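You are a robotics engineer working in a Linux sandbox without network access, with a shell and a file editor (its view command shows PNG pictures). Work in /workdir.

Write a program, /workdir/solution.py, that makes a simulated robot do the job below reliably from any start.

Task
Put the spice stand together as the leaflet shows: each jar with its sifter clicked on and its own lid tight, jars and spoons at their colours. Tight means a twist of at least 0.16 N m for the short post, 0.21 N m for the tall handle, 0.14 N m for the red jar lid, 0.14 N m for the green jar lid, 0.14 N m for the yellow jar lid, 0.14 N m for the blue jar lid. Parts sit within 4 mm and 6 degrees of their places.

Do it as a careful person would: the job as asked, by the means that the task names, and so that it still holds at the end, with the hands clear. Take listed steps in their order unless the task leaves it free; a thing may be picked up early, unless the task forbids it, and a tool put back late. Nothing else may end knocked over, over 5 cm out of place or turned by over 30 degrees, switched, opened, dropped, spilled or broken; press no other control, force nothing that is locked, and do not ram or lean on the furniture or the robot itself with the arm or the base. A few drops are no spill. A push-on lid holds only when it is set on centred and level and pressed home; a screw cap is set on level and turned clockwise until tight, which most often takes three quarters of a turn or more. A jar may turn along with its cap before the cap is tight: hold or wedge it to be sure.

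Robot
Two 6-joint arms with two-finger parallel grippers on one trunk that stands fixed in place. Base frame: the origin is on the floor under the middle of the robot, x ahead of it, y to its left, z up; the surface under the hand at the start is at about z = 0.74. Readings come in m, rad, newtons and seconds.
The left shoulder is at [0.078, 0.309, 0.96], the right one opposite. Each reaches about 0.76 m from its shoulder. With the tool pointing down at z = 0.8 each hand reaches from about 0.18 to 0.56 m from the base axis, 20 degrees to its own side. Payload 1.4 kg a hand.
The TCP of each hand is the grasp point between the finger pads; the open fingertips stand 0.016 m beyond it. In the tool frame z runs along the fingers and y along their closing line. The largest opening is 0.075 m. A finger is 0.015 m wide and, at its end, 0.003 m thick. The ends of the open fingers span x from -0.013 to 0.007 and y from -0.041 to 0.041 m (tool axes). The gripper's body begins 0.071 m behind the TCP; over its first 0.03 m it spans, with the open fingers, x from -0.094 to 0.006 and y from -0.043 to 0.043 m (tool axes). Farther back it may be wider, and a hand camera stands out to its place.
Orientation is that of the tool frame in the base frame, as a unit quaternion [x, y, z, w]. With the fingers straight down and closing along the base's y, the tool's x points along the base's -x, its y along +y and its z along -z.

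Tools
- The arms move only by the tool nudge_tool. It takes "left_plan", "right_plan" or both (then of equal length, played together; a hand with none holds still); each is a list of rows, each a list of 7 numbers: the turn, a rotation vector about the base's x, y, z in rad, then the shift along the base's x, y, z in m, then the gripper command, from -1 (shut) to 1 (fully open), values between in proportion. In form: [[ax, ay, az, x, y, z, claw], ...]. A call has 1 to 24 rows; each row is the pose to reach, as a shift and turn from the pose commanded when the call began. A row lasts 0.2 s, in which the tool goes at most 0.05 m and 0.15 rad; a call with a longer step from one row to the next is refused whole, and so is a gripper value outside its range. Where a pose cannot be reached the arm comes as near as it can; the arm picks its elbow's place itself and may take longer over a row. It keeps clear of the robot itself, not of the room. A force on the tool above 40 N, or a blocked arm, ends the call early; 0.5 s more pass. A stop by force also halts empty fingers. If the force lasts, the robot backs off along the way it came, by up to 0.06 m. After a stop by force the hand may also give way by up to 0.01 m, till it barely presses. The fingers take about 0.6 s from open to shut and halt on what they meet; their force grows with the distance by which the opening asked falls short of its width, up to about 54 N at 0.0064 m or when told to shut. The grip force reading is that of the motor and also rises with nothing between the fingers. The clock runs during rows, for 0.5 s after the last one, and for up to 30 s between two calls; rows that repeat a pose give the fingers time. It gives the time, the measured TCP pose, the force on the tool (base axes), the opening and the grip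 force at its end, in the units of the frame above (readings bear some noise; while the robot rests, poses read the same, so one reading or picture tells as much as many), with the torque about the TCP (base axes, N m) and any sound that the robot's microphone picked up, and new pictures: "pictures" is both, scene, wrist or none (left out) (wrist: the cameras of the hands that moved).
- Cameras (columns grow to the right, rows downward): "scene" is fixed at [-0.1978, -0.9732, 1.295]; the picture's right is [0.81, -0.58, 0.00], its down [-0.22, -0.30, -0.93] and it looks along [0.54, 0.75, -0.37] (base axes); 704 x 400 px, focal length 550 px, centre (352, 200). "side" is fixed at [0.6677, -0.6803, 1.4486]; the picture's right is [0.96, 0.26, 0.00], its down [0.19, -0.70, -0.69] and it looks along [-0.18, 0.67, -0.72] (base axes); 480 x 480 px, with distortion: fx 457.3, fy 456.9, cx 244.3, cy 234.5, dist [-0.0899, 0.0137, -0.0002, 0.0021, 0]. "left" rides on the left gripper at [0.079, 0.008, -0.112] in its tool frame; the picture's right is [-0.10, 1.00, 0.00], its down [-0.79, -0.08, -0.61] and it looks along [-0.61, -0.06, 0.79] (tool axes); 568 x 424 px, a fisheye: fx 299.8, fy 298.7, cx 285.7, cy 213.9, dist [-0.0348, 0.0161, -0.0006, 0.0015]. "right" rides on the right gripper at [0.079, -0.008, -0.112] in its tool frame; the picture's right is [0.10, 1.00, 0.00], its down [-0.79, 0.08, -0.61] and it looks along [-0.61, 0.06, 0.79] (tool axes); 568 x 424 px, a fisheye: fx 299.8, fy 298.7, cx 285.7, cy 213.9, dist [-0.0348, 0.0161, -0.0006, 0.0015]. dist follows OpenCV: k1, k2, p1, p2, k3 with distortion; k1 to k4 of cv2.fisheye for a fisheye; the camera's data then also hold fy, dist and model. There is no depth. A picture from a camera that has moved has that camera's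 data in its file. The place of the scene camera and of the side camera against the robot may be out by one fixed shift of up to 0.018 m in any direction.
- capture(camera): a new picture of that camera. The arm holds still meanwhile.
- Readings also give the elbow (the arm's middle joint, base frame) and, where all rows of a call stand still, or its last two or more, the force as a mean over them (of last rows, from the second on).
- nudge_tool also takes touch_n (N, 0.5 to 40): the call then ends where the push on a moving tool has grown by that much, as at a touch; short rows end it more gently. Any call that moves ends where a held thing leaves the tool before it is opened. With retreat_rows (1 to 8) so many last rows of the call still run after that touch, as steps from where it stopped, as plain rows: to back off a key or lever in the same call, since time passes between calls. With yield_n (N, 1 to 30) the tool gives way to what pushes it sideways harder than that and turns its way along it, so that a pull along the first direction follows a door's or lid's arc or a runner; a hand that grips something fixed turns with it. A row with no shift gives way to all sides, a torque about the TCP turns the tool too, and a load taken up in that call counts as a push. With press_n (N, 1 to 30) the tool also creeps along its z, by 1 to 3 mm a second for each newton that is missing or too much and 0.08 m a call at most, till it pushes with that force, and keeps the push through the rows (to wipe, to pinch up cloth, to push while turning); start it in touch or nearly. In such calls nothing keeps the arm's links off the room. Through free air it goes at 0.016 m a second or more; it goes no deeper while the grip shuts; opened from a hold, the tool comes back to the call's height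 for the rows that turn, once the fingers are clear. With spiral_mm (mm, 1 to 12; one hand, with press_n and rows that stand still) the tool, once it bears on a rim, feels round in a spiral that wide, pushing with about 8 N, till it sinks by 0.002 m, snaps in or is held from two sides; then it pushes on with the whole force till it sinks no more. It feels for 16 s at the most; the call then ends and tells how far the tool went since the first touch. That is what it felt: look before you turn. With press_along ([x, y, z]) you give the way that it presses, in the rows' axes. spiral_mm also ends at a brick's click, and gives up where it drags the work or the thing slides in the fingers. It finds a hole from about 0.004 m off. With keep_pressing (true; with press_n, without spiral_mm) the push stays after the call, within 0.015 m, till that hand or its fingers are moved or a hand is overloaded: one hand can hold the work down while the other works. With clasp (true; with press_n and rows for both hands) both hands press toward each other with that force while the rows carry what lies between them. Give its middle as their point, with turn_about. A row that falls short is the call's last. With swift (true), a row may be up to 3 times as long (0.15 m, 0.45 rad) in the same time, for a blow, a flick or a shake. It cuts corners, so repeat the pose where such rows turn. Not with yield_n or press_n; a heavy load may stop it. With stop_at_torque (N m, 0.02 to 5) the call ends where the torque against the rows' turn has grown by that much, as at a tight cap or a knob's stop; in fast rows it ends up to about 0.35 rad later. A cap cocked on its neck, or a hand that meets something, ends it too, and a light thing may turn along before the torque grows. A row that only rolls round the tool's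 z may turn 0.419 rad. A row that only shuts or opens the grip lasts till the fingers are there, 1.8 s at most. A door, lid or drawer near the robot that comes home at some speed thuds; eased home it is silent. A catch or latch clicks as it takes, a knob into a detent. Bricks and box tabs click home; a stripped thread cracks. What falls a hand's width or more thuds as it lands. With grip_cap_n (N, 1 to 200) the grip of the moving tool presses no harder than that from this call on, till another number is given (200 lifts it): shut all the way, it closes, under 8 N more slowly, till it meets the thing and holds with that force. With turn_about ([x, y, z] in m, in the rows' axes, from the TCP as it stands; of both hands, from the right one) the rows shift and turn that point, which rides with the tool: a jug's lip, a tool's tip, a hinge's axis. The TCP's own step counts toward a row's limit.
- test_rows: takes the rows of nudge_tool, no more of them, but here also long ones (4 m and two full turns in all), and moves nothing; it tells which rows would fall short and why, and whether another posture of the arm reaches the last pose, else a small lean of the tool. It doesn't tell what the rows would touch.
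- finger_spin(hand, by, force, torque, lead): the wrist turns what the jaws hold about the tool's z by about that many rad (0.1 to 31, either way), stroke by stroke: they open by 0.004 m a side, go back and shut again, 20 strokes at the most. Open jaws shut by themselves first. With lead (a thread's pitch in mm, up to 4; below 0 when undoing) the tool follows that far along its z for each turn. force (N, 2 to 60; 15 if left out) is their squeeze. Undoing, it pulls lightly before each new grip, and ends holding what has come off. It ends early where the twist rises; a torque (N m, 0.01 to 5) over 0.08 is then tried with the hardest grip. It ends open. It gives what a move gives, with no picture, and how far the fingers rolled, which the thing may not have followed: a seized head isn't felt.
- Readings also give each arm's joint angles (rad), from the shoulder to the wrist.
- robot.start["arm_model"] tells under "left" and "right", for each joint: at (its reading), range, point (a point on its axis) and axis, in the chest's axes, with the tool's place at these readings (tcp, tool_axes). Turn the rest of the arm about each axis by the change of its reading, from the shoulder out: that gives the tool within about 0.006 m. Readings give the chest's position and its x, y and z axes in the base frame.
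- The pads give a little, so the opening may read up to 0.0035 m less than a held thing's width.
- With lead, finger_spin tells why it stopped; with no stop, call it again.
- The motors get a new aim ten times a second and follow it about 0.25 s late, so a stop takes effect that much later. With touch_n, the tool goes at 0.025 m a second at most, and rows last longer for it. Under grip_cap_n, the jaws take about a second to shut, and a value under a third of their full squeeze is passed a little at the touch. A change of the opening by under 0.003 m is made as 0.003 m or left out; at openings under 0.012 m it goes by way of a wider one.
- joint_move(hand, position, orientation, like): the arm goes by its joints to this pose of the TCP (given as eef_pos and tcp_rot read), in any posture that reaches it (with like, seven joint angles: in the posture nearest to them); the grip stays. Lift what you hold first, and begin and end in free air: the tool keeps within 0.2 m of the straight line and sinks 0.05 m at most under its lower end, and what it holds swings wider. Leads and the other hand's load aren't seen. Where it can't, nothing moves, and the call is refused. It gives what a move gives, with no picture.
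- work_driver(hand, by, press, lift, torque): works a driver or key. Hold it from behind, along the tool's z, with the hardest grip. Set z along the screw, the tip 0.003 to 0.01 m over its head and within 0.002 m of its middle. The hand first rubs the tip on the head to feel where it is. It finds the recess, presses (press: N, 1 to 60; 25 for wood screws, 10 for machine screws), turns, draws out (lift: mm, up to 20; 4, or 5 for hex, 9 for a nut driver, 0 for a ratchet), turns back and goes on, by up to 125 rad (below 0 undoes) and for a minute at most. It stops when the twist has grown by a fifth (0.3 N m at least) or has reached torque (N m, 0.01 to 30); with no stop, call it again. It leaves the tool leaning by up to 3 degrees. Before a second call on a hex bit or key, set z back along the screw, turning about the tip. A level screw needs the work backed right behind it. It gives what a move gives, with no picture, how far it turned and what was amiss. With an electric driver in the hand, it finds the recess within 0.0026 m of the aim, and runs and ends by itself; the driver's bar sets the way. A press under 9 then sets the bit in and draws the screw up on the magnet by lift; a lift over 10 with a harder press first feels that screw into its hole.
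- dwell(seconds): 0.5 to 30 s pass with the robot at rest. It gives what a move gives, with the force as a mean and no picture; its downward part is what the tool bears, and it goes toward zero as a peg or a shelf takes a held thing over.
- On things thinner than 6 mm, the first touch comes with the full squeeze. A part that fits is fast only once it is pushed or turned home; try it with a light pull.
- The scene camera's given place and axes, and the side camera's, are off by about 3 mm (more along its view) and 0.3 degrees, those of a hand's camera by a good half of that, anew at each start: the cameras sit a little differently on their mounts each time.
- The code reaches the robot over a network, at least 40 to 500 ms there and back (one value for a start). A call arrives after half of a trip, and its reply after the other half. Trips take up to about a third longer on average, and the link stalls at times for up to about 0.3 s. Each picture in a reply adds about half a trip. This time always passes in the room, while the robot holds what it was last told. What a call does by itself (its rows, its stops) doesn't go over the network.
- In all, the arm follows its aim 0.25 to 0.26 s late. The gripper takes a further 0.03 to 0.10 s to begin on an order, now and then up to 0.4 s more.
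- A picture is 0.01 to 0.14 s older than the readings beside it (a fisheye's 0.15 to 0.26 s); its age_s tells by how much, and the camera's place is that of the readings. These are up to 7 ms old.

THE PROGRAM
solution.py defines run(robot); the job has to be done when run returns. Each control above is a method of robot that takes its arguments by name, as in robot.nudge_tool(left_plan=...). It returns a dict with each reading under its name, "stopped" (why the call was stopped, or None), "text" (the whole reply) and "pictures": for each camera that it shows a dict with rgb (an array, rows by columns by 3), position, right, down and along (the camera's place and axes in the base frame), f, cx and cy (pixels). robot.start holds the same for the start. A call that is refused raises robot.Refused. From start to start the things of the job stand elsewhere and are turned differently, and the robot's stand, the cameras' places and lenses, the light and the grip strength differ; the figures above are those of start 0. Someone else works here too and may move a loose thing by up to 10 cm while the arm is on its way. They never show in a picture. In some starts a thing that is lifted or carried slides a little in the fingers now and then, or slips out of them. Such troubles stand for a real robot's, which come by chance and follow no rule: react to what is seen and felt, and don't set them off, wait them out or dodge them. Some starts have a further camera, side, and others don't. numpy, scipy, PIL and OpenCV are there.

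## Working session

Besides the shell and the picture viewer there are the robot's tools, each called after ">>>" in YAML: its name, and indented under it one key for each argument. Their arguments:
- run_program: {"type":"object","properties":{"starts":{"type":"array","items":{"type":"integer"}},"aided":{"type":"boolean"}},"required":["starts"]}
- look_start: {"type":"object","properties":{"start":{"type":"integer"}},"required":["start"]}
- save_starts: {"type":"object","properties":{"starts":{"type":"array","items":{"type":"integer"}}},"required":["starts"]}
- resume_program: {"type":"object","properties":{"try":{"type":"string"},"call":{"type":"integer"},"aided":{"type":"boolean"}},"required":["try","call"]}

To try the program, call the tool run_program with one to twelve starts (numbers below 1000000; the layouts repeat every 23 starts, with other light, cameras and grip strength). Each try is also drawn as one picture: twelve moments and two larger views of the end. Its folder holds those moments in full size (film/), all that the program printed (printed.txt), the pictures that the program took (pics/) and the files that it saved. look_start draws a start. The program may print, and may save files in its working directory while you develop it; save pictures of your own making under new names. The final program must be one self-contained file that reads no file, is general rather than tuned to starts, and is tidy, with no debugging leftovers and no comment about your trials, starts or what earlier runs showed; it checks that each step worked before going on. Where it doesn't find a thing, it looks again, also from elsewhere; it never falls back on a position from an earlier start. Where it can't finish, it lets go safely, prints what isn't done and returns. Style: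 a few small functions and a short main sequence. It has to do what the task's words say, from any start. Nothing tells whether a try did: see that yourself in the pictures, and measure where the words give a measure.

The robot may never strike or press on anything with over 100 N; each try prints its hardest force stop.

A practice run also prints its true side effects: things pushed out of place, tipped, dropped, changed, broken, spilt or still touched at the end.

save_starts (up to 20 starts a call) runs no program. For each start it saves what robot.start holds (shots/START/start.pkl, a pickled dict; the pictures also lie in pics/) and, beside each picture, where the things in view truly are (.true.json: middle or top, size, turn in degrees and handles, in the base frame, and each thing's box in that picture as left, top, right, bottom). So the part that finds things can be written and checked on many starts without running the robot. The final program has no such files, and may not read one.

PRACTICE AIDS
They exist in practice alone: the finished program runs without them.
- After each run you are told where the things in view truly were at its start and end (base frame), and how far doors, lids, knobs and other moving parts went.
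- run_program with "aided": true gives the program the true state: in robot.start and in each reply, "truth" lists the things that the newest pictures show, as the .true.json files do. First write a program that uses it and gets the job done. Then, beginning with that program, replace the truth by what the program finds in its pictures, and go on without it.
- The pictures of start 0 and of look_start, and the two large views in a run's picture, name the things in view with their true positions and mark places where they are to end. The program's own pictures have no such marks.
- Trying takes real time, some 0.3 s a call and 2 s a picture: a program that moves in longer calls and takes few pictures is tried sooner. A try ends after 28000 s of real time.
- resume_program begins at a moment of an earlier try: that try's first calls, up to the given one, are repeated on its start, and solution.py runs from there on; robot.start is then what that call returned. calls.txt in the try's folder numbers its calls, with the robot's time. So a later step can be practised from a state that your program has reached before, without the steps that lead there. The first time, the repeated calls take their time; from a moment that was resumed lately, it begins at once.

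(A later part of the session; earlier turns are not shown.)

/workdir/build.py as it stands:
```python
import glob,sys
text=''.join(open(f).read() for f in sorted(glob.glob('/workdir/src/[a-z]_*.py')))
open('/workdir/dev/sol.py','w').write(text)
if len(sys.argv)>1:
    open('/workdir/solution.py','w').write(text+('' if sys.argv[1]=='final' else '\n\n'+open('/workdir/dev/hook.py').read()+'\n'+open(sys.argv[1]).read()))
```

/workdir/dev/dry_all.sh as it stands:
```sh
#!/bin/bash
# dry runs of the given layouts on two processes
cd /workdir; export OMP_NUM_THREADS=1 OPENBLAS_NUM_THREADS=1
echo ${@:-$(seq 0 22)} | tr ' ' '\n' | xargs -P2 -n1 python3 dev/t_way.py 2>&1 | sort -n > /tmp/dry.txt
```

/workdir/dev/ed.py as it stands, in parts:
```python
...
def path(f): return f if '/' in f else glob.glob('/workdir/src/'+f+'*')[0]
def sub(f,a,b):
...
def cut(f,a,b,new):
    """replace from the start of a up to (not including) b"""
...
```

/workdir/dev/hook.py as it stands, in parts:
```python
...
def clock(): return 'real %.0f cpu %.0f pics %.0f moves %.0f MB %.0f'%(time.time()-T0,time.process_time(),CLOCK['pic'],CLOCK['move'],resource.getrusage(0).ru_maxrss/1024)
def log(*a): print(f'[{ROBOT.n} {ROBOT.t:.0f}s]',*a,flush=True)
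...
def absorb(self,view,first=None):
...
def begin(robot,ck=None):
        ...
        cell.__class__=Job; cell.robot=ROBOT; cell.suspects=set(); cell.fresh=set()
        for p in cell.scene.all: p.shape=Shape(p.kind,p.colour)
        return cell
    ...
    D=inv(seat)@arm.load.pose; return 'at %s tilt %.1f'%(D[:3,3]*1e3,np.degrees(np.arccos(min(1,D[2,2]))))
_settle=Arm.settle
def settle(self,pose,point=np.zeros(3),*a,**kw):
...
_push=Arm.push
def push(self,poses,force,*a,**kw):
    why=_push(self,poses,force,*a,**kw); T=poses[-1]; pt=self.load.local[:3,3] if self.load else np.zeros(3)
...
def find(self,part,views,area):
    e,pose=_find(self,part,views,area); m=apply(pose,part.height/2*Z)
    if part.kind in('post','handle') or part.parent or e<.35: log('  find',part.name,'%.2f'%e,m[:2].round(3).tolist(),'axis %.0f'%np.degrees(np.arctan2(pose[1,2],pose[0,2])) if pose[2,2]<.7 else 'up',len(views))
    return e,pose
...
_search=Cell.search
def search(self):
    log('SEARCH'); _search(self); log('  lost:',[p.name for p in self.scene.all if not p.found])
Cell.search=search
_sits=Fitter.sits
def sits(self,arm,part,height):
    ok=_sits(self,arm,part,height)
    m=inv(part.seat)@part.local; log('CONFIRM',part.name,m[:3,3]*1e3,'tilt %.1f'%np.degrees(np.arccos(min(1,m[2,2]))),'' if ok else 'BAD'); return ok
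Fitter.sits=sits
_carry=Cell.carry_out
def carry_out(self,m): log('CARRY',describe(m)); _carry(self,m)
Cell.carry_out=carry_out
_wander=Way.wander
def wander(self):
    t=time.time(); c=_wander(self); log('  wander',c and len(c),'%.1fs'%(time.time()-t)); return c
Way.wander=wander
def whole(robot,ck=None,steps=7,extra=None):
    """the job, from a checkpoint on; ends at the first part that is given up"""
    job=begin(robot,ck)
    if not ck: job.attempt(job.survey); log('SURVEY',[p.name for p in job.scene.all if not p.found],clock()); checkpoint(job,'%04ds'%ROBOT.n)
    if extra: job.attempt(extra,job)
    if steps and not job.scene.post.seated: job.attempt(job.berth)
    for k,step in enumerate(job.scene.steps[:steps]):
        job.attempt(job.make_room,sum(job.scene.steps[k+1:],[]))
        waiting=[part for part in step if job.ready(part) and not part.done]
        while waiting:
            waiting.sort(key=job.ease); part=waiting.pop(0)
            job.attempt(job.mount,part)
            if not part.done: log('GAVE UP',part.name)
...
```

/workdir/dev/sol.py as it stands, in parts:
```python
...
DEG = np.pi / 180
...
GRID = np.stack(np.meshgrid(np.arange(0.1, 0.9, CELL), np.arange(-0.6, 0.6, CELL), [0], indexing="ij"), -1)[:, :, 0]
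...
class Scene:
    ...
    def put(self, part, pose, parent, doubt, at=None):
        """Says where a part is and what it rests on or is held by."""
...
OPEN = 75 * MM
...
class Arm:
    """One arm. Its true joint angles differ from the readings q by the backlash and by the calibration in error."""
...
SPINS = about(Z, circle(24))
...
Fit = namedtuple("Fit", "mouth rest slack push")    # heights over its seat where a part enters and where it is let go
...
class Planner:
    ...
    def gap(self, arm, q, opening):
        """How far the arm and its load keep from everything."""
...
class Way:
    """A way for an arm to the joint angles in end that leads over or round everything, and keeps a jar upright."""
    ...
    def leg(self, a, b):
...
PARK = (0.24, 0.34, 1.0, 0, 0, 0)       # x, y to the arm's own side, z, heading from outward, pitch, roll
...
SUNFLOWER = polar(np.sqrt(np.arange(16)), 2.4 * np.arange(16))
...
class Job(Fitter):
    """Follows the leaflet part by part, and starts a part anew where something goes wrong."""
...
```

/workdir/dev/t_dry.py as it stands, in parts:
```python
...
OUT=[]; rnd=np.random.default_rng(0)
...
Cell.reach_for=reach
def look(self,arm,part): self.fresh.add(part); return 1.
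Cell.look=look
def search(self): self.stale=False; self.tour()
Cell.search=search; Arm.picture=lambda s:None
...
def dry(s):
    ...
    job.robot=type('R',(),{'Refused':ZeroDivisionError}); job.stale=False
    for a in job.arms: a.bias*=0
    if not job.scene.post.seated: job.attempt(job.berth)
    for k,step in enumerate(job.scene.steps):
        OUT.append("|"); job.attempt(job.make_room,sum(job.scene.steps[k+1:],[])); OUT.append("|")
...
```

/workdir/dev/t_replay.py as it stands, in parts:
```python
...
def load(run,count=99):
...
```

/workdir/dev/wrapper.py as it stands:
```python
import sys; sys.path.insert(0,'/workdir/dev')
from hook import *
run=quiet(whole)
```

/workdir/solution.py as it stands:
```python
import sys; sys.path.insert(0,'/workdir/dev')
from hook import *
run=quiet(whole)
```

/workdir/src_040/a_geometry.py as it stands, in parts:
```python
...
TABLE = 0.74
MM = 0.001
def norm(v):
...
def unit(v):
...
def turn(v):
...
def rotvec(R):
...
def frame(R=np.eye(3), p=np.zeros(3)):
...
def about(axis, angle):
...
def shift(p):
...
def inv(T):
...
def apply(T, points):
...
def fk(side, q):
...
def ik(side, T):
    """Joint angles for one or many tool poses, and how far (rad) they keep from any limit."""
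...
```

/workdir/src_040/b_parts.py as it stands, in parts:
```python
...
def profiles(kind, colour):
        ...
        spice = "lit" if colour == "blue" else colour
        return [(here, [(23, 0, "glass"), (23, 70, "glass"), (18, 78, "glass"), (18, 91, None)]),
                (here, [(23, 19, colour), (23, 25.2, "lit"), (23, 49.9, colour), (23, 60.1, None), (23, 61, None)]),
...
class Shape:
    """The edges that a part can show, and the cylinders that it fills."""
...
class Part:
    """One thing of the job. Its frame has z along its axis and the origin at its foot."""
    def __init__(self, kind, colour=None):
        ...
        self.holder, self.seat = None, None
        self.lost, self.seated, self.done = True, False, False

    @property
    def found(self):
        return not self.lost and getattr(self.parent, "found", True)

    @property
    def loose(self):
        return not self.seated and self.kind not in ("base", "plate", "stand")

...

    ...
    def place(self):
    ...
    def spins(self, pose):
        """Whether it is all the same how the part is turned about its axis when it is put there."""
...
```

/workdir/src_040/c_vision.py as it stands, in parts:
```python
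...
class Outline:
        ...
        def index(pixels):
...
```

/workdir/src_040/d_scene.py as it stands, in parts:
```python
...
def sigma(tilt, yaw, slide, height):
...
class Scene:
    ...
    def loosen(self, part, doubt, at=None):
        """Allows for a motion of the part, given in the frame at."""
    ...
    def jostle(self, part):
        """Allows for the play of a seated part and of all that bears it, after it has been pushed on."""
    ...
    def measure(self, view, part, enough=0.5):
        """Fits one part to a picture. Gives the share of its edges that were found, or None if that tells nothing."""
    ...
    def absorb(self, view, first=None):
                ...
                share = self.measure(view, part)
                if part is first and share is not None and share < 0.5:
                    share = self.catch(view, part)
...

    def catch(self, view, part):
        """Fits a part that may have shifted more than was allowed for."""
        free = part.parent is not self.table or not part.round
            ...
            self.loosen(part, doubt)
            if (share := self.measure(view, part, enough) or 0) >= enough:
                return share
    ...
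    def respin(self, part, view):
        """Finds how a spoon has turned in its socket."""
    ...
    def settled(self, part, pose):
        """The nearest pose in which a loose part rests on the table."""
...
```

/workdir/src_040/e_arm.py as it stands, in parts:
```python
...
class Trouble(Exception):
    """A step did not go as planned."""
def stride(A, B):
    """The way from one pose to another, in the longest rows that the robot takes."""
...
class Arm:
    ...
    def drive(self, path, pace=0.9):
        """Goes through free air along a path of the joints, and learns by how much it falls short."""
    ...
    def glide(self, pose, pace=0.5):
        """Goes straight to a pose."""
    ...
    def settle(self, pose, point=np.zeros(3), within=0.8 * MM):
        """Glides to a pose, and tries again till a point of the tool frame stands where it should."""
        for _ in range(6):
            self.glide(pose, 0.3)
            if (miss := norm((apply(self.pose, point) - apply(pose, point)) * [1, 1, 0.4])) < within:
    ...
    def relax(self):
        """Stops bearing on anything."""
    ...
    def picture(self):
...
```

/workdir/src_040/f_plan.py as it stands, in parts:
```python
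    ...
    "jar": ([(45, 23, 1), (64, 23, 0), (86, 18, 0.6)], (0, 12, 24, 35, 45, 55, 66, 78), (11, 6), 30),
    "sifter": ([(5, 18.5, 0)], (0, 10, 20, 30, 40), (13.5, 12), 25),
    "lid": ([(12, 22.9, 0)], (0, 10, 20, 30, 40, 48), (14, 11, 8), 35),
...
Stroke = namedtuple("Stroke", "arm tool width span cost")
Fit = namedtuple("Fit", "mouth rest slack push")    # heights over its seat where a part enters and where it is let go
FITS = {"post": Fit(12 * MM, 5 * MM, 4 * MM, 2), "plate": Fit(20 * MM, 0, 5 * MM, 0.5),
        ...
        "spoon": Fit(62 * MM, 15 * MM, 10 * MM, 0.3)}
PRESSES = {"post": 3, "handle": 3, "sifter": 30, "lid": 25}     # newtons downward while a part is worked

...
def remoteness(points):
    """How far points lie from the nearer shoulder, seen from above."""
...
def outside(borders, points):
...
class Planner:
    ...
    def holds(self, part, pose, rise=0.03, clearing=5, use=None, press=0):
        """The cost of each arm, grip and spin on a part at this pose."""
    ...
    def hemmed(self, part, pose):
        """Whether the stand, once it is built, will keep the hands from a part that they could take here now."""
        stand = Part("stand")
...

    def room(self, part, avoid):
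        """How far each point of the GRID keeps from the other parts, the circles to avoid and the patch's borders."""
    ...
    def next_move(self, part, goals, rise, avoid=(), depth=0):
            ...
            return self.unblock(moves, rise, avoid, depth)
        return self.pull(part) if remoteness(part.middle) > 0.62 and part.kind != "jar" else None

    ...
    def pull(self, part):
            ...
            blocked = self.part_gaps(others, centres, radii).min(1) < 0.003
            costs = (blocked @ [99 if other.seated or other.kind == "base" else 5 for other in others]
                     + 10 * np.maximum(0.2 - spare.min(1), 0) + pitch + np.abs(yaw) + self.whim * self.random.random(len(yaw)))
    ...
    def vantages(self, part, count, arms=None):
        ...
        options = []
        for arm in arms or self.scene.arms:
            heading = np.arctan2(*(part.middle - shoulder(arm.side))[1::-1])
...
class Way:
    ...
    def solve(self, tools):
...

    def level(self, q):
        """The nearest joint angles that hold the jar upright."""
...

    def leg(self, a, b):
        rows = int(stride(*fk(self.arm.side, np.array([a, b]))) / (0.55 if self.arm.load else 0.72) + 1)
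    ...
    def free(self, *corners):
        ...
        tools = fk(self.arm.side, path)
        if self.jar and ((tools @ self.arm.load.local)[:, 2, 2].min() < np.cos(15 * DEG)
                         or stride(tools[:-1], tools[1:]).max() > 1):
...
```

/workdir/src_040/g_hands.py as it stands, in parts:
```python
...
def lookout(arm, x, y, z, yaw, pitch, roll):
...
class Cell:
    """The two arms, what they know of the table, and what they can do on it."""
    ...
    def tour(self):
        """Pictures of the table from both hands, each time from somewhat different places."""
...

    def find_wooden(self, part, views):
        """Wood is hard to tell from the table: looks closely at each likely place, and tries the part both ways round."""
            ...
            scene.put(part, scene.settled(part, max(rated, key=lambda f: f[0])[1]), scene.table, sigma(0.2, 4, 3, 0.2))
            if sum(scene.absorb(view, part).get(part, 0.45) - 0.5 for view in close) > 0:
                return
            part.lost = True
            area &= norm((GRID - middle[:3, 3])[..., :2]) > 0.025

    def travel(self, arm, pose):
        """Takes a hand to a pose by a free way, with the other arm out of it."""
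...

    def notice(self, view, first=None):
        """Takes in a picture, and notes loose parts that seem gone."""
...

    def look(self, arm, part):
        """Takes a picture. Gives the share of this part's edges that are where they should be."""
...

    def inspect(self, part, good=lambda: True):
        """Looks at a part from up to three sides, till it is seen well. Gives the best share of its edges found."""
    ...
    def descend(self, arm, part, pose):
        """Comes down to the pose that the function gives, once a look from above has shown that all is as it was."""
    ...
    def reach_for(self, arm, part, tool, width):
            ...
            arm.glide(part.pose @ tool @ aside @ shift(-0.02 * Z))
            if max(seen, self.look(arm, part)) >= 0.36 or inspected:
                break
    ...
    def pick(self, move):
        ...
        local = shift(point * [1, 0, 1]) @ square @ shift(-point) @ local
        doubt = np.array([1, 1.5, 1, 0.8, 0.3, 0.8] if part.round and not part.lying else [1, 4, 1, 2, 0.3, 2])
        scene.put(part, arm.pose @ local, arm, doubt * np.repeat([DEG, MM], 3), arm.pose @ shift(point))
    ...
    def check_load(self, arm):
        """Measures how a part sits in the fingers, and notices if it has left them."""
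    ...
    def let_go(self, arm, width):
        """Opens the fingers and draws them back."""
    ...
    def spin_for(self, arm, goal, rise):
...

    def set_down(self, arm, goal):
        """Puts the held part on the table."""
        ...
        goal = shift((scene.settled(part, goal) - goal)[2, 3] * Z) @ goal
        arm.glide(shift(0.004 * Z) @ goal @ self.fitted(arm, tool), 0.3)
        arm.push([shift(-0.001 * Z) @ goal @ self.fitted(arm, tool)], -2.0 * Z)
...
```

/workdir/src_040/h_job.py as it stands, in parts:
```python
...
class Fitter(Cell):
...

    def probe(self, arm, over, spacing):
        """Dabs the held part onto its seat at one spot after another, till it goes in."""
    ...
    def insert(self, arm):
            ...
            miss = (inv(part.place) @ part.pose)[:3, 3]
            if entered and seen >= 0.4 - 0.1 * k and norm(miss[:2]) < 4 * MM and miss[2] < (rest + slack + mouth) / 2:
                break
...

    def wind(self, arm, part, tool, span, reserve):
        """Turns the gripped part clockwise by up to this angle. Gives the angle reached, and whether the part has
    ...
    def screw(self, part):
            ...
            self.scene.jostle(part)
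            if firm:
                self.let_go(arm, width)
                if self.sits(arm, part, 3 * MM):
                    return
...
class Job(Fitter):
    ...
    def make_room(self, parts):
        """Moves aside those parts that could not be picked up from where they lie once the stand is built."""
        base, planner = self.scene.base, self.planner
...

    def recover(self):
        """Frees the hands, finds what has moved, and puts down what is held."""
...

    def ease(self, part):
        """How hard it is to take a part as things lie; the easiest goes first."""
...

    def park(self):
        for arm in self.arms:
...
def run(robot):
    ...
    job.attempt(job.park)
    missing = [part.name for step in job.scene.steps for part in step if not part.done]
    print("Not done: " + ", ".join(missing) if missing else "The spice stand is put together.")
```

```bash
cd /workdir && cat dev/ed.py && cat > /tmp/e1.py <<'E'
import sys; sys.path.insert(0,'/workdir/dev')
from ed import *
# parts
sub('b_','''[(23, 0, "glass"), (23, 70, "glass"), (18, 78, "glass"), (18, 91, None)]''','''[(23, 0, None), (23, 19, "glass"), (23, 70, "glass"), (18, 78, "glass"), (18, 91, None)]''')
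sub('b_','''        self.lost, self.seated, self.done = True, False, False
''','''        self.lost, self.seated, self.done, self.evidence = True, False, False, 0
''')
sub('b_','''    @property
    def loose(self):''','''    @property
    def vague(self):
        return not self.seated and (self.lost or self.evidence < 0.42)

    @property
    def loose(self):''')
# scene
sub('d_','''                if part is first and share is not None and share < 0.5:''','''                if part in (first, self.base, self.plate) and share is not None and share < 0.5:''')
cut('d_','''        """Fits a part that may have shifted more''','''            if (share := self.measure(view, part, enough)''','''        """Fits a part that may have shifted more than was allowed for. A mounted plate shifts with the base."""
        mover = self.base if part is self.plate and part.seated else part
        free = mover.parent is not self.table or not mover.round
        for doubt, enough in ((sigma(1.5 * free, 3, 1.5, free), 0.5), (sigma(5 * free, 10, 4, 3 * free), 0.55)):
            spread = self.spread.copy()
            self.loosen(mover, doubt)
''')
# arm
cut('e_','''        for _ in range(6):
            self.glide(pose, 0.3)''','''    def push(''','''        for k in range(9):
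            self.glide(pose, 0.3)
            if norm((apply(self.pose, point) - apply(pose, point)) * [1, 1, 0.4]) < within + (k / 8) ** 2 * 4 * MM:
                return
        raise Trouble(f"the {self.hand} hand does not get where it should")

''')
# planner
sub('f_','''(0, 10, 20, 30, 40), (13.5, 12), 25)''','''(0, 10, 20, 30, 40, 48), (15.5, 13.5, 12), 25)''')
cut('f_','''Fit = namedtuple''','''PRESSES =''','''Fit = namedtuple("Fit", "mouth rest slack push spacing")    # mouth, rest: heights where a part enters and is let go
FITS = {kind: Fit(mouth * MM, rest * MM, slack * MM, push, spacing * MM) for kind, mouth, rest, slack, push, spacing in (
    ("post", 12, 5, 4, 2, 0.55), ("plate", 20, 0, 5, 0.5, 0.8), ("handle", 12, 5, 4, 2, 0.6), ("jar", 48, 0, 6, 1.5, 1.1),
    ("sifter", 6, 1.5, 2, 1.5, 0.55), ("lid", 18.7, 5.5, 7, 1.5, 0.7), ("spoon", 62, 15, 10, 0.3, 0.85))}
''')
cut('f_','''        """Whether the stand, once it is built''','''    def room(''','''        """Whether no hand could take a part from here once the stand is built."""
        stand = Part("stand")
        stand.parent, self.ghosts = self.scene.base, [stand]
        cost = self.holds(part, pose).min()
        self.ghosts = []
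        return cost == np.inf

''')
sub('f_','''remoteness(part.middle) > 0.62 and part.kind != "jar" else None''','''remoteness(part.middle) > 0.55 and part.kind not in ("jar", "plate") else None''')
sub('f_','''[99 if other.seated or other.kind == "base" else 5 for other in others]''','''[5 if other.loose else 99 for other in others]''')
sub('f_','''        for arm in arms or self.scene.arms:''','''        for arm in arms or [arm for arm in self.scene.arms if not arm.load]:''')
# hands
cut('g_','''    def search(self):''','''    def find_wooden(''','''    def search(self):
        """Looks the table over again for parts that are missing, have moved, or have not been seen clearly."""
        self.stale = False
        views = self.tour()
        shares = {part: 0 for part in self.scene.all if part.lost and part.parent not in (None, *self.arms)}
        for part in shares:
            part.lost = False
        for view in views:
            for part, share in self.scene.absorb(view).items():
                shares[part] = max(share, shares.get(part, 0))
        for part in self.scene.known:
            part.lost = shares.get(part, 1) < 0.5 and not part.seated
        for part in self.scene.all:
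            if part.vague and all(part is not arm.load for arm in self.arms):
                self.find(part, views)

    def find(self, part, views):
        """Finds a part in the pictures, unless an earlier find was clearer."""
        if part.kind in ("post", "handle"):
            return self.find_wooden(part, views)
        scene = self.scene
        evidence, pose = scene.find(part, views, outside(self.planner.hull, GRID).max(-1) < 0.13)
        if part.lost or evidence > max(part.evidence, 0.27):
            scene.put(part, pose, scene.table, sigma(4, 3, 3, 3) if part.kind == "plate" else sigma(0.2, 4, 3, 0.2))
            part.evidence, part.lost = evidence, evidence < (0.5 if part.kind == "sifter" else 0.27)

''')
sub('g_','''- 0.5 for view in close) > 0:
                return''','''- 0.5 for view in close) > 0:
                part.evidence = 1
                return''')
cut('g_','''    def travel(self''','''    def notice(''','''    def parking(self, arm):
        """The pose in which a hand waits; its load keeps its tilt."""
        pose = lookout(arm, *PARK)
        if not arm.load:
            return pose
        spots = shift(pose[:3, 3] + np.outer([0.03, 0.09, 0.15], X))
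        poses = (spots[:, None] @ SPINS @ frame(arm.pose[:3, :3])).reshape(-1, 4, 4)
        q, spare = ik(arm.side, poses)
        unfit = (spare < 0.1) | (self.planner.gap(arm, q, arm.gap) < 0.02)
        return poses[(norm(q - ik(arm.side, pose)[0]) + 99 * unfit).argmin()]

    def travel(self, arm, pose):
        """Takes a hand to a pose by a free way, with the other arm out of it."""
        for other in self.arms:
            if other is not arm and stride(other.pose, parked := self.parking(other)) > 1 + bool(other.load):
                other.drive(Way(self.planner, other, ik(other.side, parked)[0]).path())
        arm.drive(Way(self.planner, arm, ik(arm.side, pose)[0]).path())

''')
cut('g_','''    def look(self, arm, part):''','''    def inspect(''','''    def look(self, arm, part, unseen=0):
        """Takes a picture. Gives the share of this part's edges that are where they should be."""
        if arm.load:
            self.scene.loosen(arm.load, np.array([0.15, 0.3, 0.15, 0.3, 0.1, 0.3]) * np.repeat([DEG, MM], 3), arm.pose)
        view = arm.picture()
        if part.kind == "spoon" and part.seated:
            self.scene.respin(part, view)
        return self.notice(view, part).get(part, unseen)

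''')
sub('g_','''if max(seen, self.look(arm, part)) >= 0.36 or inspected:''','''if self.look(arm, part, seen) >= 0.36 or inspected:''')
sub('g_','''[1, 1.5, 1, 0.8, 0.3, 0.8] if part.round and not part.lying else [1, 4, 1, 2, 0.3, 2]''','''[0.7, 1, 0.7, 0.8, 0.3, 0.8] if part.round and not part.lying else [1, 2, 1, 1.5, 0.3, 1.5]''')
cut('g_','''    def set_down(self''','''        arm.glide(shift(0.004 * Z) @ goal''','''    def set_down(self, arm, goal, over=0):
        """Puts the held part on the table, or lets go of it a little over it."""
        part, scene = arm.load, self.scene
        tool = self.spin_for(arm, shift(over * Z) @ goal, 0.03)
        self.descend(arm, part, lambda: shift((over + 0.03) * Z) @ goal @ self.fitted(arm, tool))
        goal = shift((over + (scene.settled(part, goal) - goal)[2, 3]) * Z) @ goal
''')
# job
cut('h_','''    def probe(self''','''    def wind(''','''    def probe(self, arm, over, spread):
        """Dabs the held part onto its seat at one spot after another, till it goes in."""
        part = arm.load
        fit, foot, drift, jams = FITS[part.kind], part.local[:3, 3], np.zeros(3), 0

        def spot():
            return (inv(part.place) @ part.pose)[:3, 3]

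        def bear(spots, shares):
            if arm.push(over(np.array(spots)), np.outer(shares, -fit.push * Z), foot):
                raise Trouble(f"the {part.name} meets something")

        rim = fit.mouth
        for aside in SUNFLOWER * fit.spacing * spread:
            hop = [aside + drift + (rim + rise * MM) * Z for rise in (5, 5, 5, 3.5, 2, 0.5, -1, -2)]
            bear([spot() * [1, 1, 0] + hop[0] * Z, *hop], [0, 0, 0, 0, 0, 0, 0.2, 0.6, 1])
            drift += 0.3 * (aside - spot()) * [1, 1, 0]
            step = 4 * MM
            while spot()[2] < rim - 1.3 * MM:
                rim, level = spot()[2], spot() * [0.5, 0.5, 0]
                bear(level + np.outer(np.linspace(rim, max(rim - step, fit.rest - 2 * MM), 4), Z), np.ones(4))
                step = min(2 * step, 12 * MM)
            rim = spot()[2]
            jams += rim < fit.mouth - 7 * MM
            if rim < fit.rest + fit.slack or jams > 3:
                break
        return rim < fit.rest + fit.slack

    def enter(self, arm):
        """Lowers the held part into its seat, feeling for it in ever wider circles."""
        part = arm.load
        mouth, rest, slack, *_ = FITS[part.kind]
        tool = self.spin_for(arm, part.place @ shift(rest * Z), mouth - rest + 0.015)

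        def over(spot):
            return part.place @ shift(spot) @ self.fitted(arm, tool)

        self.descend(arm, part, lambda: over((mouth + 0.015) * Z))
        for k, spread in enumerate((1, 1.45, 1.9, 1.25)):
            arm.glide(over((mouth + 6 * MM) * Z), 0.3)
            self.check_load(arm)
            arm.settle(over((mouth + 4 * MM) * Z), part.local[:3, 3], 1.2 * MM)
            entered = self.probe(arm, over, spread)
            self.scene.jostle(part)
            seen = self.check_load(arm)
            arm.relax()
            miss = (inv(part.place) @ part.pose)[:3, 3]
            if entered and seen >= 0.4 - 0.2 * k and norm(miss[:2]) < 4 * MM and miss[2] < (rest + slack + mouth) / 2:
                return
        raise Trouble(f"the {part.name} does not enter its seat")

    def insert(self, arm):
        """Leaves the held part in its seat. One that slips from the fingers right over it may have fallen in."""
        part = arm.load
        mouth, rest, slack, *_ = FITS[part.kind]
        for hand in self.arms:
            hand.snapped = False
        try:
            self.enter(arm)
        except Trouble:
            if arm.gap > arm.width - 5 * MM or norm((inv(part.place) @ part.pose)[:2, 3]) > 0.01:
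                raise
        rest *= part.kind != "spoon"
        yaw = about(Z, rotvec(inv(part.place) @ part.pose)[2] * (not part.round))
        self.scene.put(part, part.place @ shift(rest * Z) @ yaw, part.holder, sigma(1.5, 6, 0.6, 2))
        part.seated = True
        self.let_go(arm, arm.width)
        if not self.sits(arm, part, min(rest + slack + 3 * MM, mouth - 1.5 * MM)):
            part.seated = False
            raise Trouble(f"the {part.name} does not sit in its place")

    def sits(self, arm, part, height):
        """Whether pictures, if need be from several sides, show a part level in its seat and under this height."""
        def good():
            miss = inv(part.seat) @ part.local
            return miss[2, 3] < height and norm(miss[:2, 3]) < 5 * MM and miss[2, 2] > np.cos(6 * DEG)

        seen = self.look(arm, part)
        if seen < 0.5 or not good():
            self.scene.loosen(part, sigma(1.5, 5, 0.8, 2.5))
            seen = max(seen, self.inspect(part, good))
        if seen < 0.42:
            part.seated, part.lost = False, True
        return part.seated and good()

''')
sub('h_','''            if firm:
                self.let_go(arm, width)''','''            if firm:
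                self.scene.loosen(self.scene.base, sigma(0, 1, 2, 0))
                self.let_go(arm, width)''')
sub('h_','''        """Moves aside those parts that could not be picked up from where they lie once the stand is built."""''','''        """Moves those parts that lie too far off, or will lie too near the stand, to where a hand can take them."""''')
cut('h_','''    def recover(self):''','''    def ease(''','''    def put_away(self, arm):
        """Puts the held part back on the table, from where it has to be found afresh."""
        part = arm.load
        spots = self.planner.spots(part, [(self.scene.base.middle, 0.1)], 8)
        spots.insert(0 if arm.origin[2, 3] < TABLE + 0.03 else len(spots), arm.origin)
        for over in (0, 0.008, 0.02, 0.04):
            costs = [self.spins(arm, shift(over * Z) @ spot, 0.03)[1].min() // 3 for spot in spots]
            if min(costs) < 30:
                break
        self.set_down(arm, spots[np.argmin(costs + self.planner.whim * self.planner.random.random(len(costs)))], over)
        part.evidence, self.stale = 0, True

    def recover(self):
        """Frees the hands, finds what has moved, and puts down what is held."""
        for arm in self.arms:
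            self.free(arm)
        if self.stale:
            self.search()
        for arm in self.arms:
            if arm.load:
                self.put_away(arm)
        self.upset = False

    def attempt(self, step, *parts):
        """Tries a step several times, each time in a somewhat different way."""
        self.suspects = set()
        for k in range(7):
            self.planner.whim = 0.5 * k
            try:
                if self.upset:
                    self.recover()
                return step(*parts)
            except (Trouble, self.robot.Refused) as trouble:
                print(trouble)
                self.upset = True
                self.stale |= k % 3 == 2
        return None

''')
cut('h_','''    def park(self):''','''    missing =''','''    def complete(self, step):
        """Does one step of the leaflet. Gives whether all its parts are done."""
        later = sum(self.scene.steps[self.scene.steps.index(step) + 1:], [])
        for _ in range(2):
            self.stale |= any(part.vague for part in self.scene.all)
            self.attempt(self.make_room, later)
            waiting = [part for part in step if not part.done]
            while waiting:
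                waiting.sort(key=self.ease)
                self.attempt(self.mount, waiting.pop(0))
            if all(part.done for part in step):
                return True
        return False

    def park(self):
        for arm in self.arms:
            arm.opening = OPEN
            self.travel(arm, lookout(arm, *PARK))


def run(robot):
    job = Job(robot)
    job.attempt(job.survey)
    job.attempt(job.berth)
    for step in job.scene.steps:
        if not job.complete(step):
            break
    job.attempt(job.park)
''')
E
python3 /tmp/e1.py && python3 build.py && grep -n "def frame" -A8 src/a_geometry.py && grep -n "def shift" -A4 src/a_geometry.py
```

```text
import glob
def path(f): return f if '/' in f else glob.glob('/workdir/src/'+f+'*')[0]
def sub(f,a,b):
    f=path(f); s=open(f).read(); assert s.count(a)==1,(f,s.count(a),a); open(f,'w').write(s.replace(a,b))
def cut(f,a,b,new):
    """replace from the start of a up to (not including) b"""
    f=path(f); s=open(f).read(); assert s.count(a)==1,(f,s.count(a),a); i=s.index(a); j=s.index(b,i+1) if b else len(s); open(f,'w').write(s[:i]+new+s[j:])
34:def frame(R=np.eye(3), p=np.zeros(3)):
35-    T = np.zeros(np.broadcast_shapes(np.shape(R)[:-2], np.shape(p)[:-1]) + (4, 4))
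36-    T[..., :3, :3], T[..., :3, 3], T[..., 3, 3] = R, p, 1
37-    return T
38-
39-
40-def about(axis, angle):
41-    return frame(turn(np.multiply.outer(angle, axis)))
42-
44:def shift(p):
45-    return frame(p=p)
46-
47-
48-def twist(v):
```

```bash
cd /workdir && cat > /tmp/e2.py <<'E'
import sys; sys.path.insert(0,'/workdir/dev')
from ed import *
sub('h_','seen >= 0.4 - 0.2 * k','seen >= 0.4 - 0.1 * k')
sub('g_','''        seen = self.look(arm, part)
        if arm.gap < arm.width''','''        seen = self.look(arm, part, 0.4)
        if arm.gap < arm.width''')
H='/workdir/dev/hook.py'
cut(H,'''    for k,step in enumerate(job.scene.steps[:steps]):''','''    job.attempt(job.park)''','''    for step in job.scene.steps[:steps]:
        if not all(p.done for p in step) and not job.complete(step): log('GAVE UP',*[p.name for p in step if not p.done]); break
''')
sub(H,"for p in cell.scene.all: p.shape=Shape(p.kind,p.colour)","for p in cell.scene.all: p.shape=Shape(p.kind,p.colour); p.__dict__.setdefault('evidence',1)")
sub(H,"if part.kind in('post','handle') or part.parent or e<.35:","if part.kind in('post','handle') or part.parent or e<.45:")
sub(H,"log('SURVEY',[p.name for p in job.scene.all if not p.found],clock())","log('SURVEY',[p.name for p in job.scene.all if not p.found],*['%s %.2f'%(p.kind,p.evidence) for p in job.scene.all],clock())")
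sub(H,"""_settle=Arm.settle""","""_put_away=Job.put_away
def put_away(self,arm): log('PUT AWAY',arm.load.name); _put_away(self,arm)
Job.put_away=put_away
_settle=Arm.settle""")
D='/workdir/dev/t_dry.py'
cut(D,'''    for k,step in enumerate(job.scene.steps):''','''    job.attempt(job.park)''','''    for step in job.scene.steps:
        OUT.append("|")
        if not all(p.done for p in step) and not job.complete(step): break
''')
sub(D,"    for a in job.arms: a.bias*=0\n","    for a in job.arms: a.bias*=0\n    for p in job.scene.all: p.evidence=1; p.shape=Shape(p.kind,p.colour); p.done|=p.lost and p.kind in('sifter','spoon')\n")
sub(D,"def look(self,arm,part):","def look(self,arm,part,unseen=0):")
sub(D,"def search(self): self.stale=False; self.tour()","def search(self):\n    self.stale=False; self.tour()\n    for p in self.scene.all: p.evidence=1")
E
python3 /tmp/e2.py && python3 build.py; ls runs/*/ck_*s.pkl | sed 's/runs.//; s/.pkl//' | tr '\n' ' '; time dev/dry_all.sh $(ls runs/040*/ck_*s.pkl | sed 's/runs.//; s/.pkl//'); cut -c1-900 /tmp/dry.txt
```

```text
036_start0/ck_0056s 036_start10/ck_0058s 036_start3/ck_0055s 036_start5/ck_0055s 036_start6/ck_0055s 036_start8/ck_0053s 039_start0/ck_0056s 039_start11/ck_0055s 039_start14/ck_0058s 039_start2/ck_0053s 039_start5/ck_0055s 039_start8/ck_0055s 040_start24/ck_0053s 040_start25/ck_0070s 040_start27/ck_0056s 040_start30/ck_0054s 040_start34/ck_0055s 040_start35/ck_0057s 040_start36/ck_0058s 040_start37/ck_0055s 040_start38/ck_0054s 040_start41/ck_0056s 040_start43/ck_0056s 040_start44/ck_0057s 040_start24/ck_0053s r:red jar h64 t-0 p0>up r:handle h84 t65 p22>up r:base h23 t-15 p15>up[ 0.45 -0.1 ] | r:sifter h5 t-48 p48>up r:yellow jar h64 t-35 p35>up (r210/0) | (r120/15) | ~3/0.3s | (r90/10) (r90/30) (r60/0) (r90/10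) |  51s
040_start25/ck_0070s r:red jar h64 t-35 p35>up r:base h23 t-15 p15>up[ 0.44 -0.07] | r:yellow jar h64 t-35 p35>up r:green lid PULL p45 r:yellow jar h64 t-35 p35>up r:post h53 t-77 p56 i55>ly (r210/0) | r:red jar h64 t-45 p45>up r:green jar h64 t-0 p0>up r:handle h56 t-131 p52 i30>ly (r120/15) | ~4/0.2s | (r90/10) (r90/30) (r75/0) | l:green spoon h58 t-90 p3>ly  77s
040_start27/ck_0056s l:sifter h5 t-0 p0>up l:base h23 t-0 p0>up[0.41 0.04] | r:red lid h12 t-40 p40>up r:yellow jar h64 t-24 p24>up r:green lid PULL p67 r:green lid PULL p45 r:green spoon h58 t55 p32>ly r:yellow spoon h58 t62 p27>ly l:blue spoon h58 t-90 p0>ly l:blue jar h64 t-55 p54>up l:post h53 t-105 p61 i60>ly ~2/0.0s (l195/0) | (l135/15) | ~4/0.3s ~3/0.1s | (l60/0) (l90/10) (l90/30) | r:green spoon h58 t69 p18>ly r:yellow spoon h58 t62 p26>ly  94s
040_start30/ck_0054s l:sifter h5 t-0 p0>up r:handle h46 t90 p3>ly l:base h23 t-15 p15>up[0.4  0.02] | (l195/0) | (l135/15) | ~4/0.8s ~4/0.0s | (l90/10) (l75/0) (r45/0) (l90/10) | l:yellow spoon h58 t76 p12>ly l:green spoon h58 t69 p18>ly  52s
040_start34/ck_0055s l:sifter h5 t-0 p0>up r:handle h84 t65 p22>up l:base h23 t15 p15>up[0.42 0.06] | l:green lid PULL p62 l:post h21 t-120 p33 i15>ly (l195/0) | (l120/15) | ~4/0.1s | (l75/40) (l60/10) (l90/10) l:green lid h12 t-48 p48>up (l90/10) | l:green spoon h58 t-90 p3>ly l:yellow spoon h58 t90 p2>ly  62s
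040_start35/ck_0057s l:sifter h5 t-0 p0>up l:base h23 t-15 p15>up[0.41 0.04] | r:sifter h5 t-40 p40>up r:green spoon h58 t69 p18>ly r:yellow spoon h58 t-76 p13>ly l:blue spoon h58 t-90 p0>ly l:post h21 t-90 p5>ly (l195/0) | (l135/15) | ~4/0.5s ~4/0.2s | (l90/30) (l60/0) (l90/10) | r:yellow spoon h58 t90 p15 i15>ly  65s
040_start36/ck_0058s r:handle h46 t65 p22>ly r:base h23 t-30 p30>up[ 0.42 -0.06] | r:post h13 t-131 p41>ly (r195/0) | (r135/15) | ~4/0.2s (r45/0) (r90/30) (r90/10) | l:blue spoon h58 t90 p0>ly  52s
040_start37/ck_0055s r:green jar h64 t12 p12>up ~5/1.1s l:handle h46 t-131 p44>ly r:base h23 t-30 p30>up[ 0.42 -0.06] | r:post h53 t36 p59 i30>ly (r195/0) | !!handle cannot be put there as it is held (r120/15) | ~4/0.1s ~5/1.6s ~3/0.1s | ~4/0.2s (r45/0) (r75/30) (r90/10) | l:blue spoon h58 t90 p0>ly  63s
040_start38/ck_0054s l:sifter h5 t10 p10>up ~4/0.1s l:sifter h5 t-0 p0>up ~2/0.0s l:post h21 t65 p25>ly r:base h23 t-30 p30>up[0.41 0.04] | (l195/0) | (l135/15) | ~4/0.3s | (l90/30) (l60/0) (l90/10) (l75/10) | ~4/0.1s ~6/0.9s l:green spoon h58 t69 p18>ly  62s
040_start41/ck_0056s r:base h23 t-0 p0>up[ 0.46 -0.12] | r:post h21 t-105 p33 i30>ly (r195/0) | ~3/0.2s (r135/15) | ~4/0.2s ~3/0.0s | (r75/0) (r90/10) (r90/30) |  47s
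040_start43/ck_0056s r:base h23 t-0 p0>up[ 0.42 -0.06] | r:yellow jar h64 t-45 p45>up r:post h6 t-131 p54 i40>ly (r195/0) | l:handle h36 t-120 p38 i20>ly (r120/15) | ~5/0.6s | (r45/0) (r75/40) (r90/10) | l:blue spoon h58 t90 p0>ly  55s
040_start44/ck_0057s r:red jar h64 t-35 p35>up l:post h30 t53 p37>ly l:base h23 t-30 p30>up[ 0.42 -0.06] | (r195/0) | (r120/15) | ~5/0.3s | (r60/10) (r75/40) (r90/10) | l:blue spoon h58 t-90 p15 i15>ly  48s
real	6m9.878s
user	11m49.599s
sys	0m14.728s
```

```bash
cd /workdir && cat > dev/t_upset.py <<'E'
"""dry run in which every first pick of a part is followed by an alarm and a slide in the fingers"""
import sys; sys.path[:0]=['/workdir/dev','/workdir']
from t_dry import *
import t_dry
_enter=Fitter.enter; SEEN=set()
def enter(self,arm):
    p=arm.load
    if p not in SEEN and (p.kind!='lid' or p.colour=='red') and (p.kind!='sifter' or p.holder.colour=='red'):
        SEEN.add(p); T=p.place@shift((FITS[p.kind].mouth+.015)*Z)@self.spin_for(arm,p.place@shift(FITS[p.kind].rest*Z),.03); self.travel(arm,T)
        g=shift(.012*Z); p.local=g@about(Y,np.random.default_rng(len(SEEN)).uniform(-.4,.4)*(1 if p.long else .4))@inv(g)@p.local
        self.stale=True; raise Trouble('alarm '+p.name)
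    _enter(self,arm)
Fitter.enter=enter
_sd=Cell.set_down
def sd(self,arm,goal,over=0):
    if over: OUT.append('over%.0f'%(over*1e3))
    _sd(self,arm,goal,over)
Cell.set_down=sd
t_dry.desc=lambda *a:'.'
for s in sys.argv[1:]: dry(s)
E
export OMP_NUM_THREADS=1 OPENBLAS_NUM_THREADS=1; time (echo 040_start27/ck_0056s 040_start34/ck_0055s 040_start41/ck_0056s 040_start37/ck_0055s | tr ' ' '\n' | xargs -P2 -n1 python3 dev/t_upset.py 2>&1 | cut -c1-1200)
```

```text
Still running in the background as job /tmp/bash_jobs.1000/fa11113b71f8 (pid 12089).
```

```bash
cat /tmp/bash_jobs.1000/fa11113b71f8/stdout /tmp/bash_jobs.1000/fa11113b71f8/stderr
```

```text
040_start34/ck_0055s . | . !!alarm post (l195/0) | !!alarm plate | !!alarm handle (l120/15) | !!alarm red jar !!no free way for right arm MISSING green jar yellow jar blue jar red jar sifter sifter sifter sifter green lid yellow lid blue lid red lid green spoon yellow spoon blue spoon red spoon 344s
040_start27/ck_0056s . | . !!alarm post (l195/0) | !!alarm plate | !!alarm handle (l135/15) | !!alarm red jar !!no free way for left arm MISSING green jar yellow jar blue jar red jar sifter sifter sifter sifter green lid yellow lid blue lid red lid green spoon yellow spoon blue spoon red spoon 429s
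040_start41/ck_0056s . | . !!alarm post (r195/0) | !!alarm plate | !!alarm handle (r135/15) | !!alarm red jar !!no free way for right arm MISSING green jar yellow jar blue jar red jar sifter sifter sifter sifter green lid yellow lid blue lid red lid green spoon yellow spoon blue spoon red spoon 367s
040_start37/ck_0055s . | . !!alarm post (r195/0) | !!alarm plate | !!alarm handle (r120/15) | !!alarm yellow jar !!no free way for right arm MISSING green jar yellow jar blue jar red jar sifter sifter sifter sifter green lid yellow lid blue lid red lid green spoon yellow spoon blue spoon red spoon 397s

real	13m47.515s
user	25m13.048s
sys	0m7.302s
```

```bash
cd /workdir && grep -n "def unit" -A3 src/a_geometry.py && cat > /tmp/e3.py <<'E'
import sys; sys.path.insert(0,'/workdir/dev')
from ed import *
cut('f_','''    def level(self, q):''','''    def leg(''','''    def tilts(self, tools):
        """The turns that would set the held jar upright."""
        axes = (tools @ self.arm.load.local)[..., :3, 2]
        return unit(np.cross(axes, Z)) * np.arccos(np.minimum(axes[..., 2:], 1))

    def level(self, q):
        """The nearest joint angles that tilt the jar no more than it is tilted at the ends."""
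        if not self.jar:
            return q
        tools = fk(self.arm.side, q)
        tilts = self.tilts(tools)
        excess = unit(tilts) * np.maximum(norm(tilts) - norm(self.tilts(self.tools)).max(), 0)[..., None]
        return self.solve(frame(turn(excess) @ tools[..., :3, :3], tools[..., :3, 3]))

''')
sub('f_','''((tools @ self.arm.load.local)[:, 2, 2].min() < np.cos(15 * DEG)''','''(norm(self.tilts(tools)).max() > norm(self.tilts(self.tools)).max() + 15 * DEG''')
sub('/workdir/dev/t_upset.py','(1 if p.long else .4)','(1 if p.long else .7)')
E
python3 /tmp/e3.py; python3 build.py; export OMP_NUM_THREADS=1 OPENBLAS_NUM_THREADS=1; time (echo 040_start27/ck_0056s 040_start34/ck_0055s 040_start41/ck_0056s 040_start37/ck_0055s | tr ' ' '\n' | timeout 560 xargs -P2 -n1 python3 dev/t_upset.py 2>&1 | cut -c1-1200)
```

```text
21:def unit(v):
22-    return v / np.maximum(norm(v), 1e-12)[..., None]
23-
24-
040_start34/ck_0055s . | . !!alarm post (l195/0) | !!alarm plate | !!alarm handle (l120/15) | !!alarm red jar !!alarm green jar over20 !!alarm yellow jar !!alarm blue jar | !!alarm sifter | (l75/40) (l60/10) !!alarm red lid (l90/10) . (l90/10) | . !!alarm green spoon . !!alarm red spoon !!alarm blue spoon . !!alarm yellow spoon .  112s
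040_start27/ck_0056s . | . !!alarm post (l195/0) | !!alarm plate | !!alarm handle (l135/15) | !!alarm red jar !!alarm yellow jar !!alarm green jar !!alarm blue jar | !!alarm sifter | (l90/10) !!alarm red lid (l90/30) (l90/10) (l60/10) | !!alarm green spoon over20 !!alarm blue spoon !!alarm red spoon !!alarm yellow spoon  147s
040_start41/ck_0056s . | . !!alarm post (r195/0) | !!alarm plate | !!alarm handle (r135/15) | !!alarm red jar !!alarm green jar !!alarm blue jar !!alarm yellow jar | !!alarm sifter | (r90/10) !!alarm red lid (r90/30) (r60/0) | !!alarm yellow spoon !!alarm red spoon !!alarm blue spoon !!alarm green spoon over20  87s
040_start37/ck_0055s . | . !!alarm post (r195/0) | !!alarm plate | !!alarm handle (r120/15) | !!alarm yellow jar !!alarm red jar !!alarm green jar !!alarm blue jar | !!alarm sifter | (r60/10) (r75/40) !!alarm red lid (r90/10) | !!alarm yellow spoon !!alarm green spoon !!alarm red spoon . !!alarm blue spoon  105s
real	4m12.767s
user	7m20.286s
sys	0m7.512s
```

```bash
cd /workdir && python3 build.py && cp dev/wrapper.py solution.py && rm -rf src_041 && cp -r src src_041; df -h /workdir | tail -1; free -m | head -2
```

```text
/dev/vda        252G  6.8G   75G   9% /
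               total        used        free      shared  buff/cache   available
Mem:            3984         393        3488          13         370        3591
```

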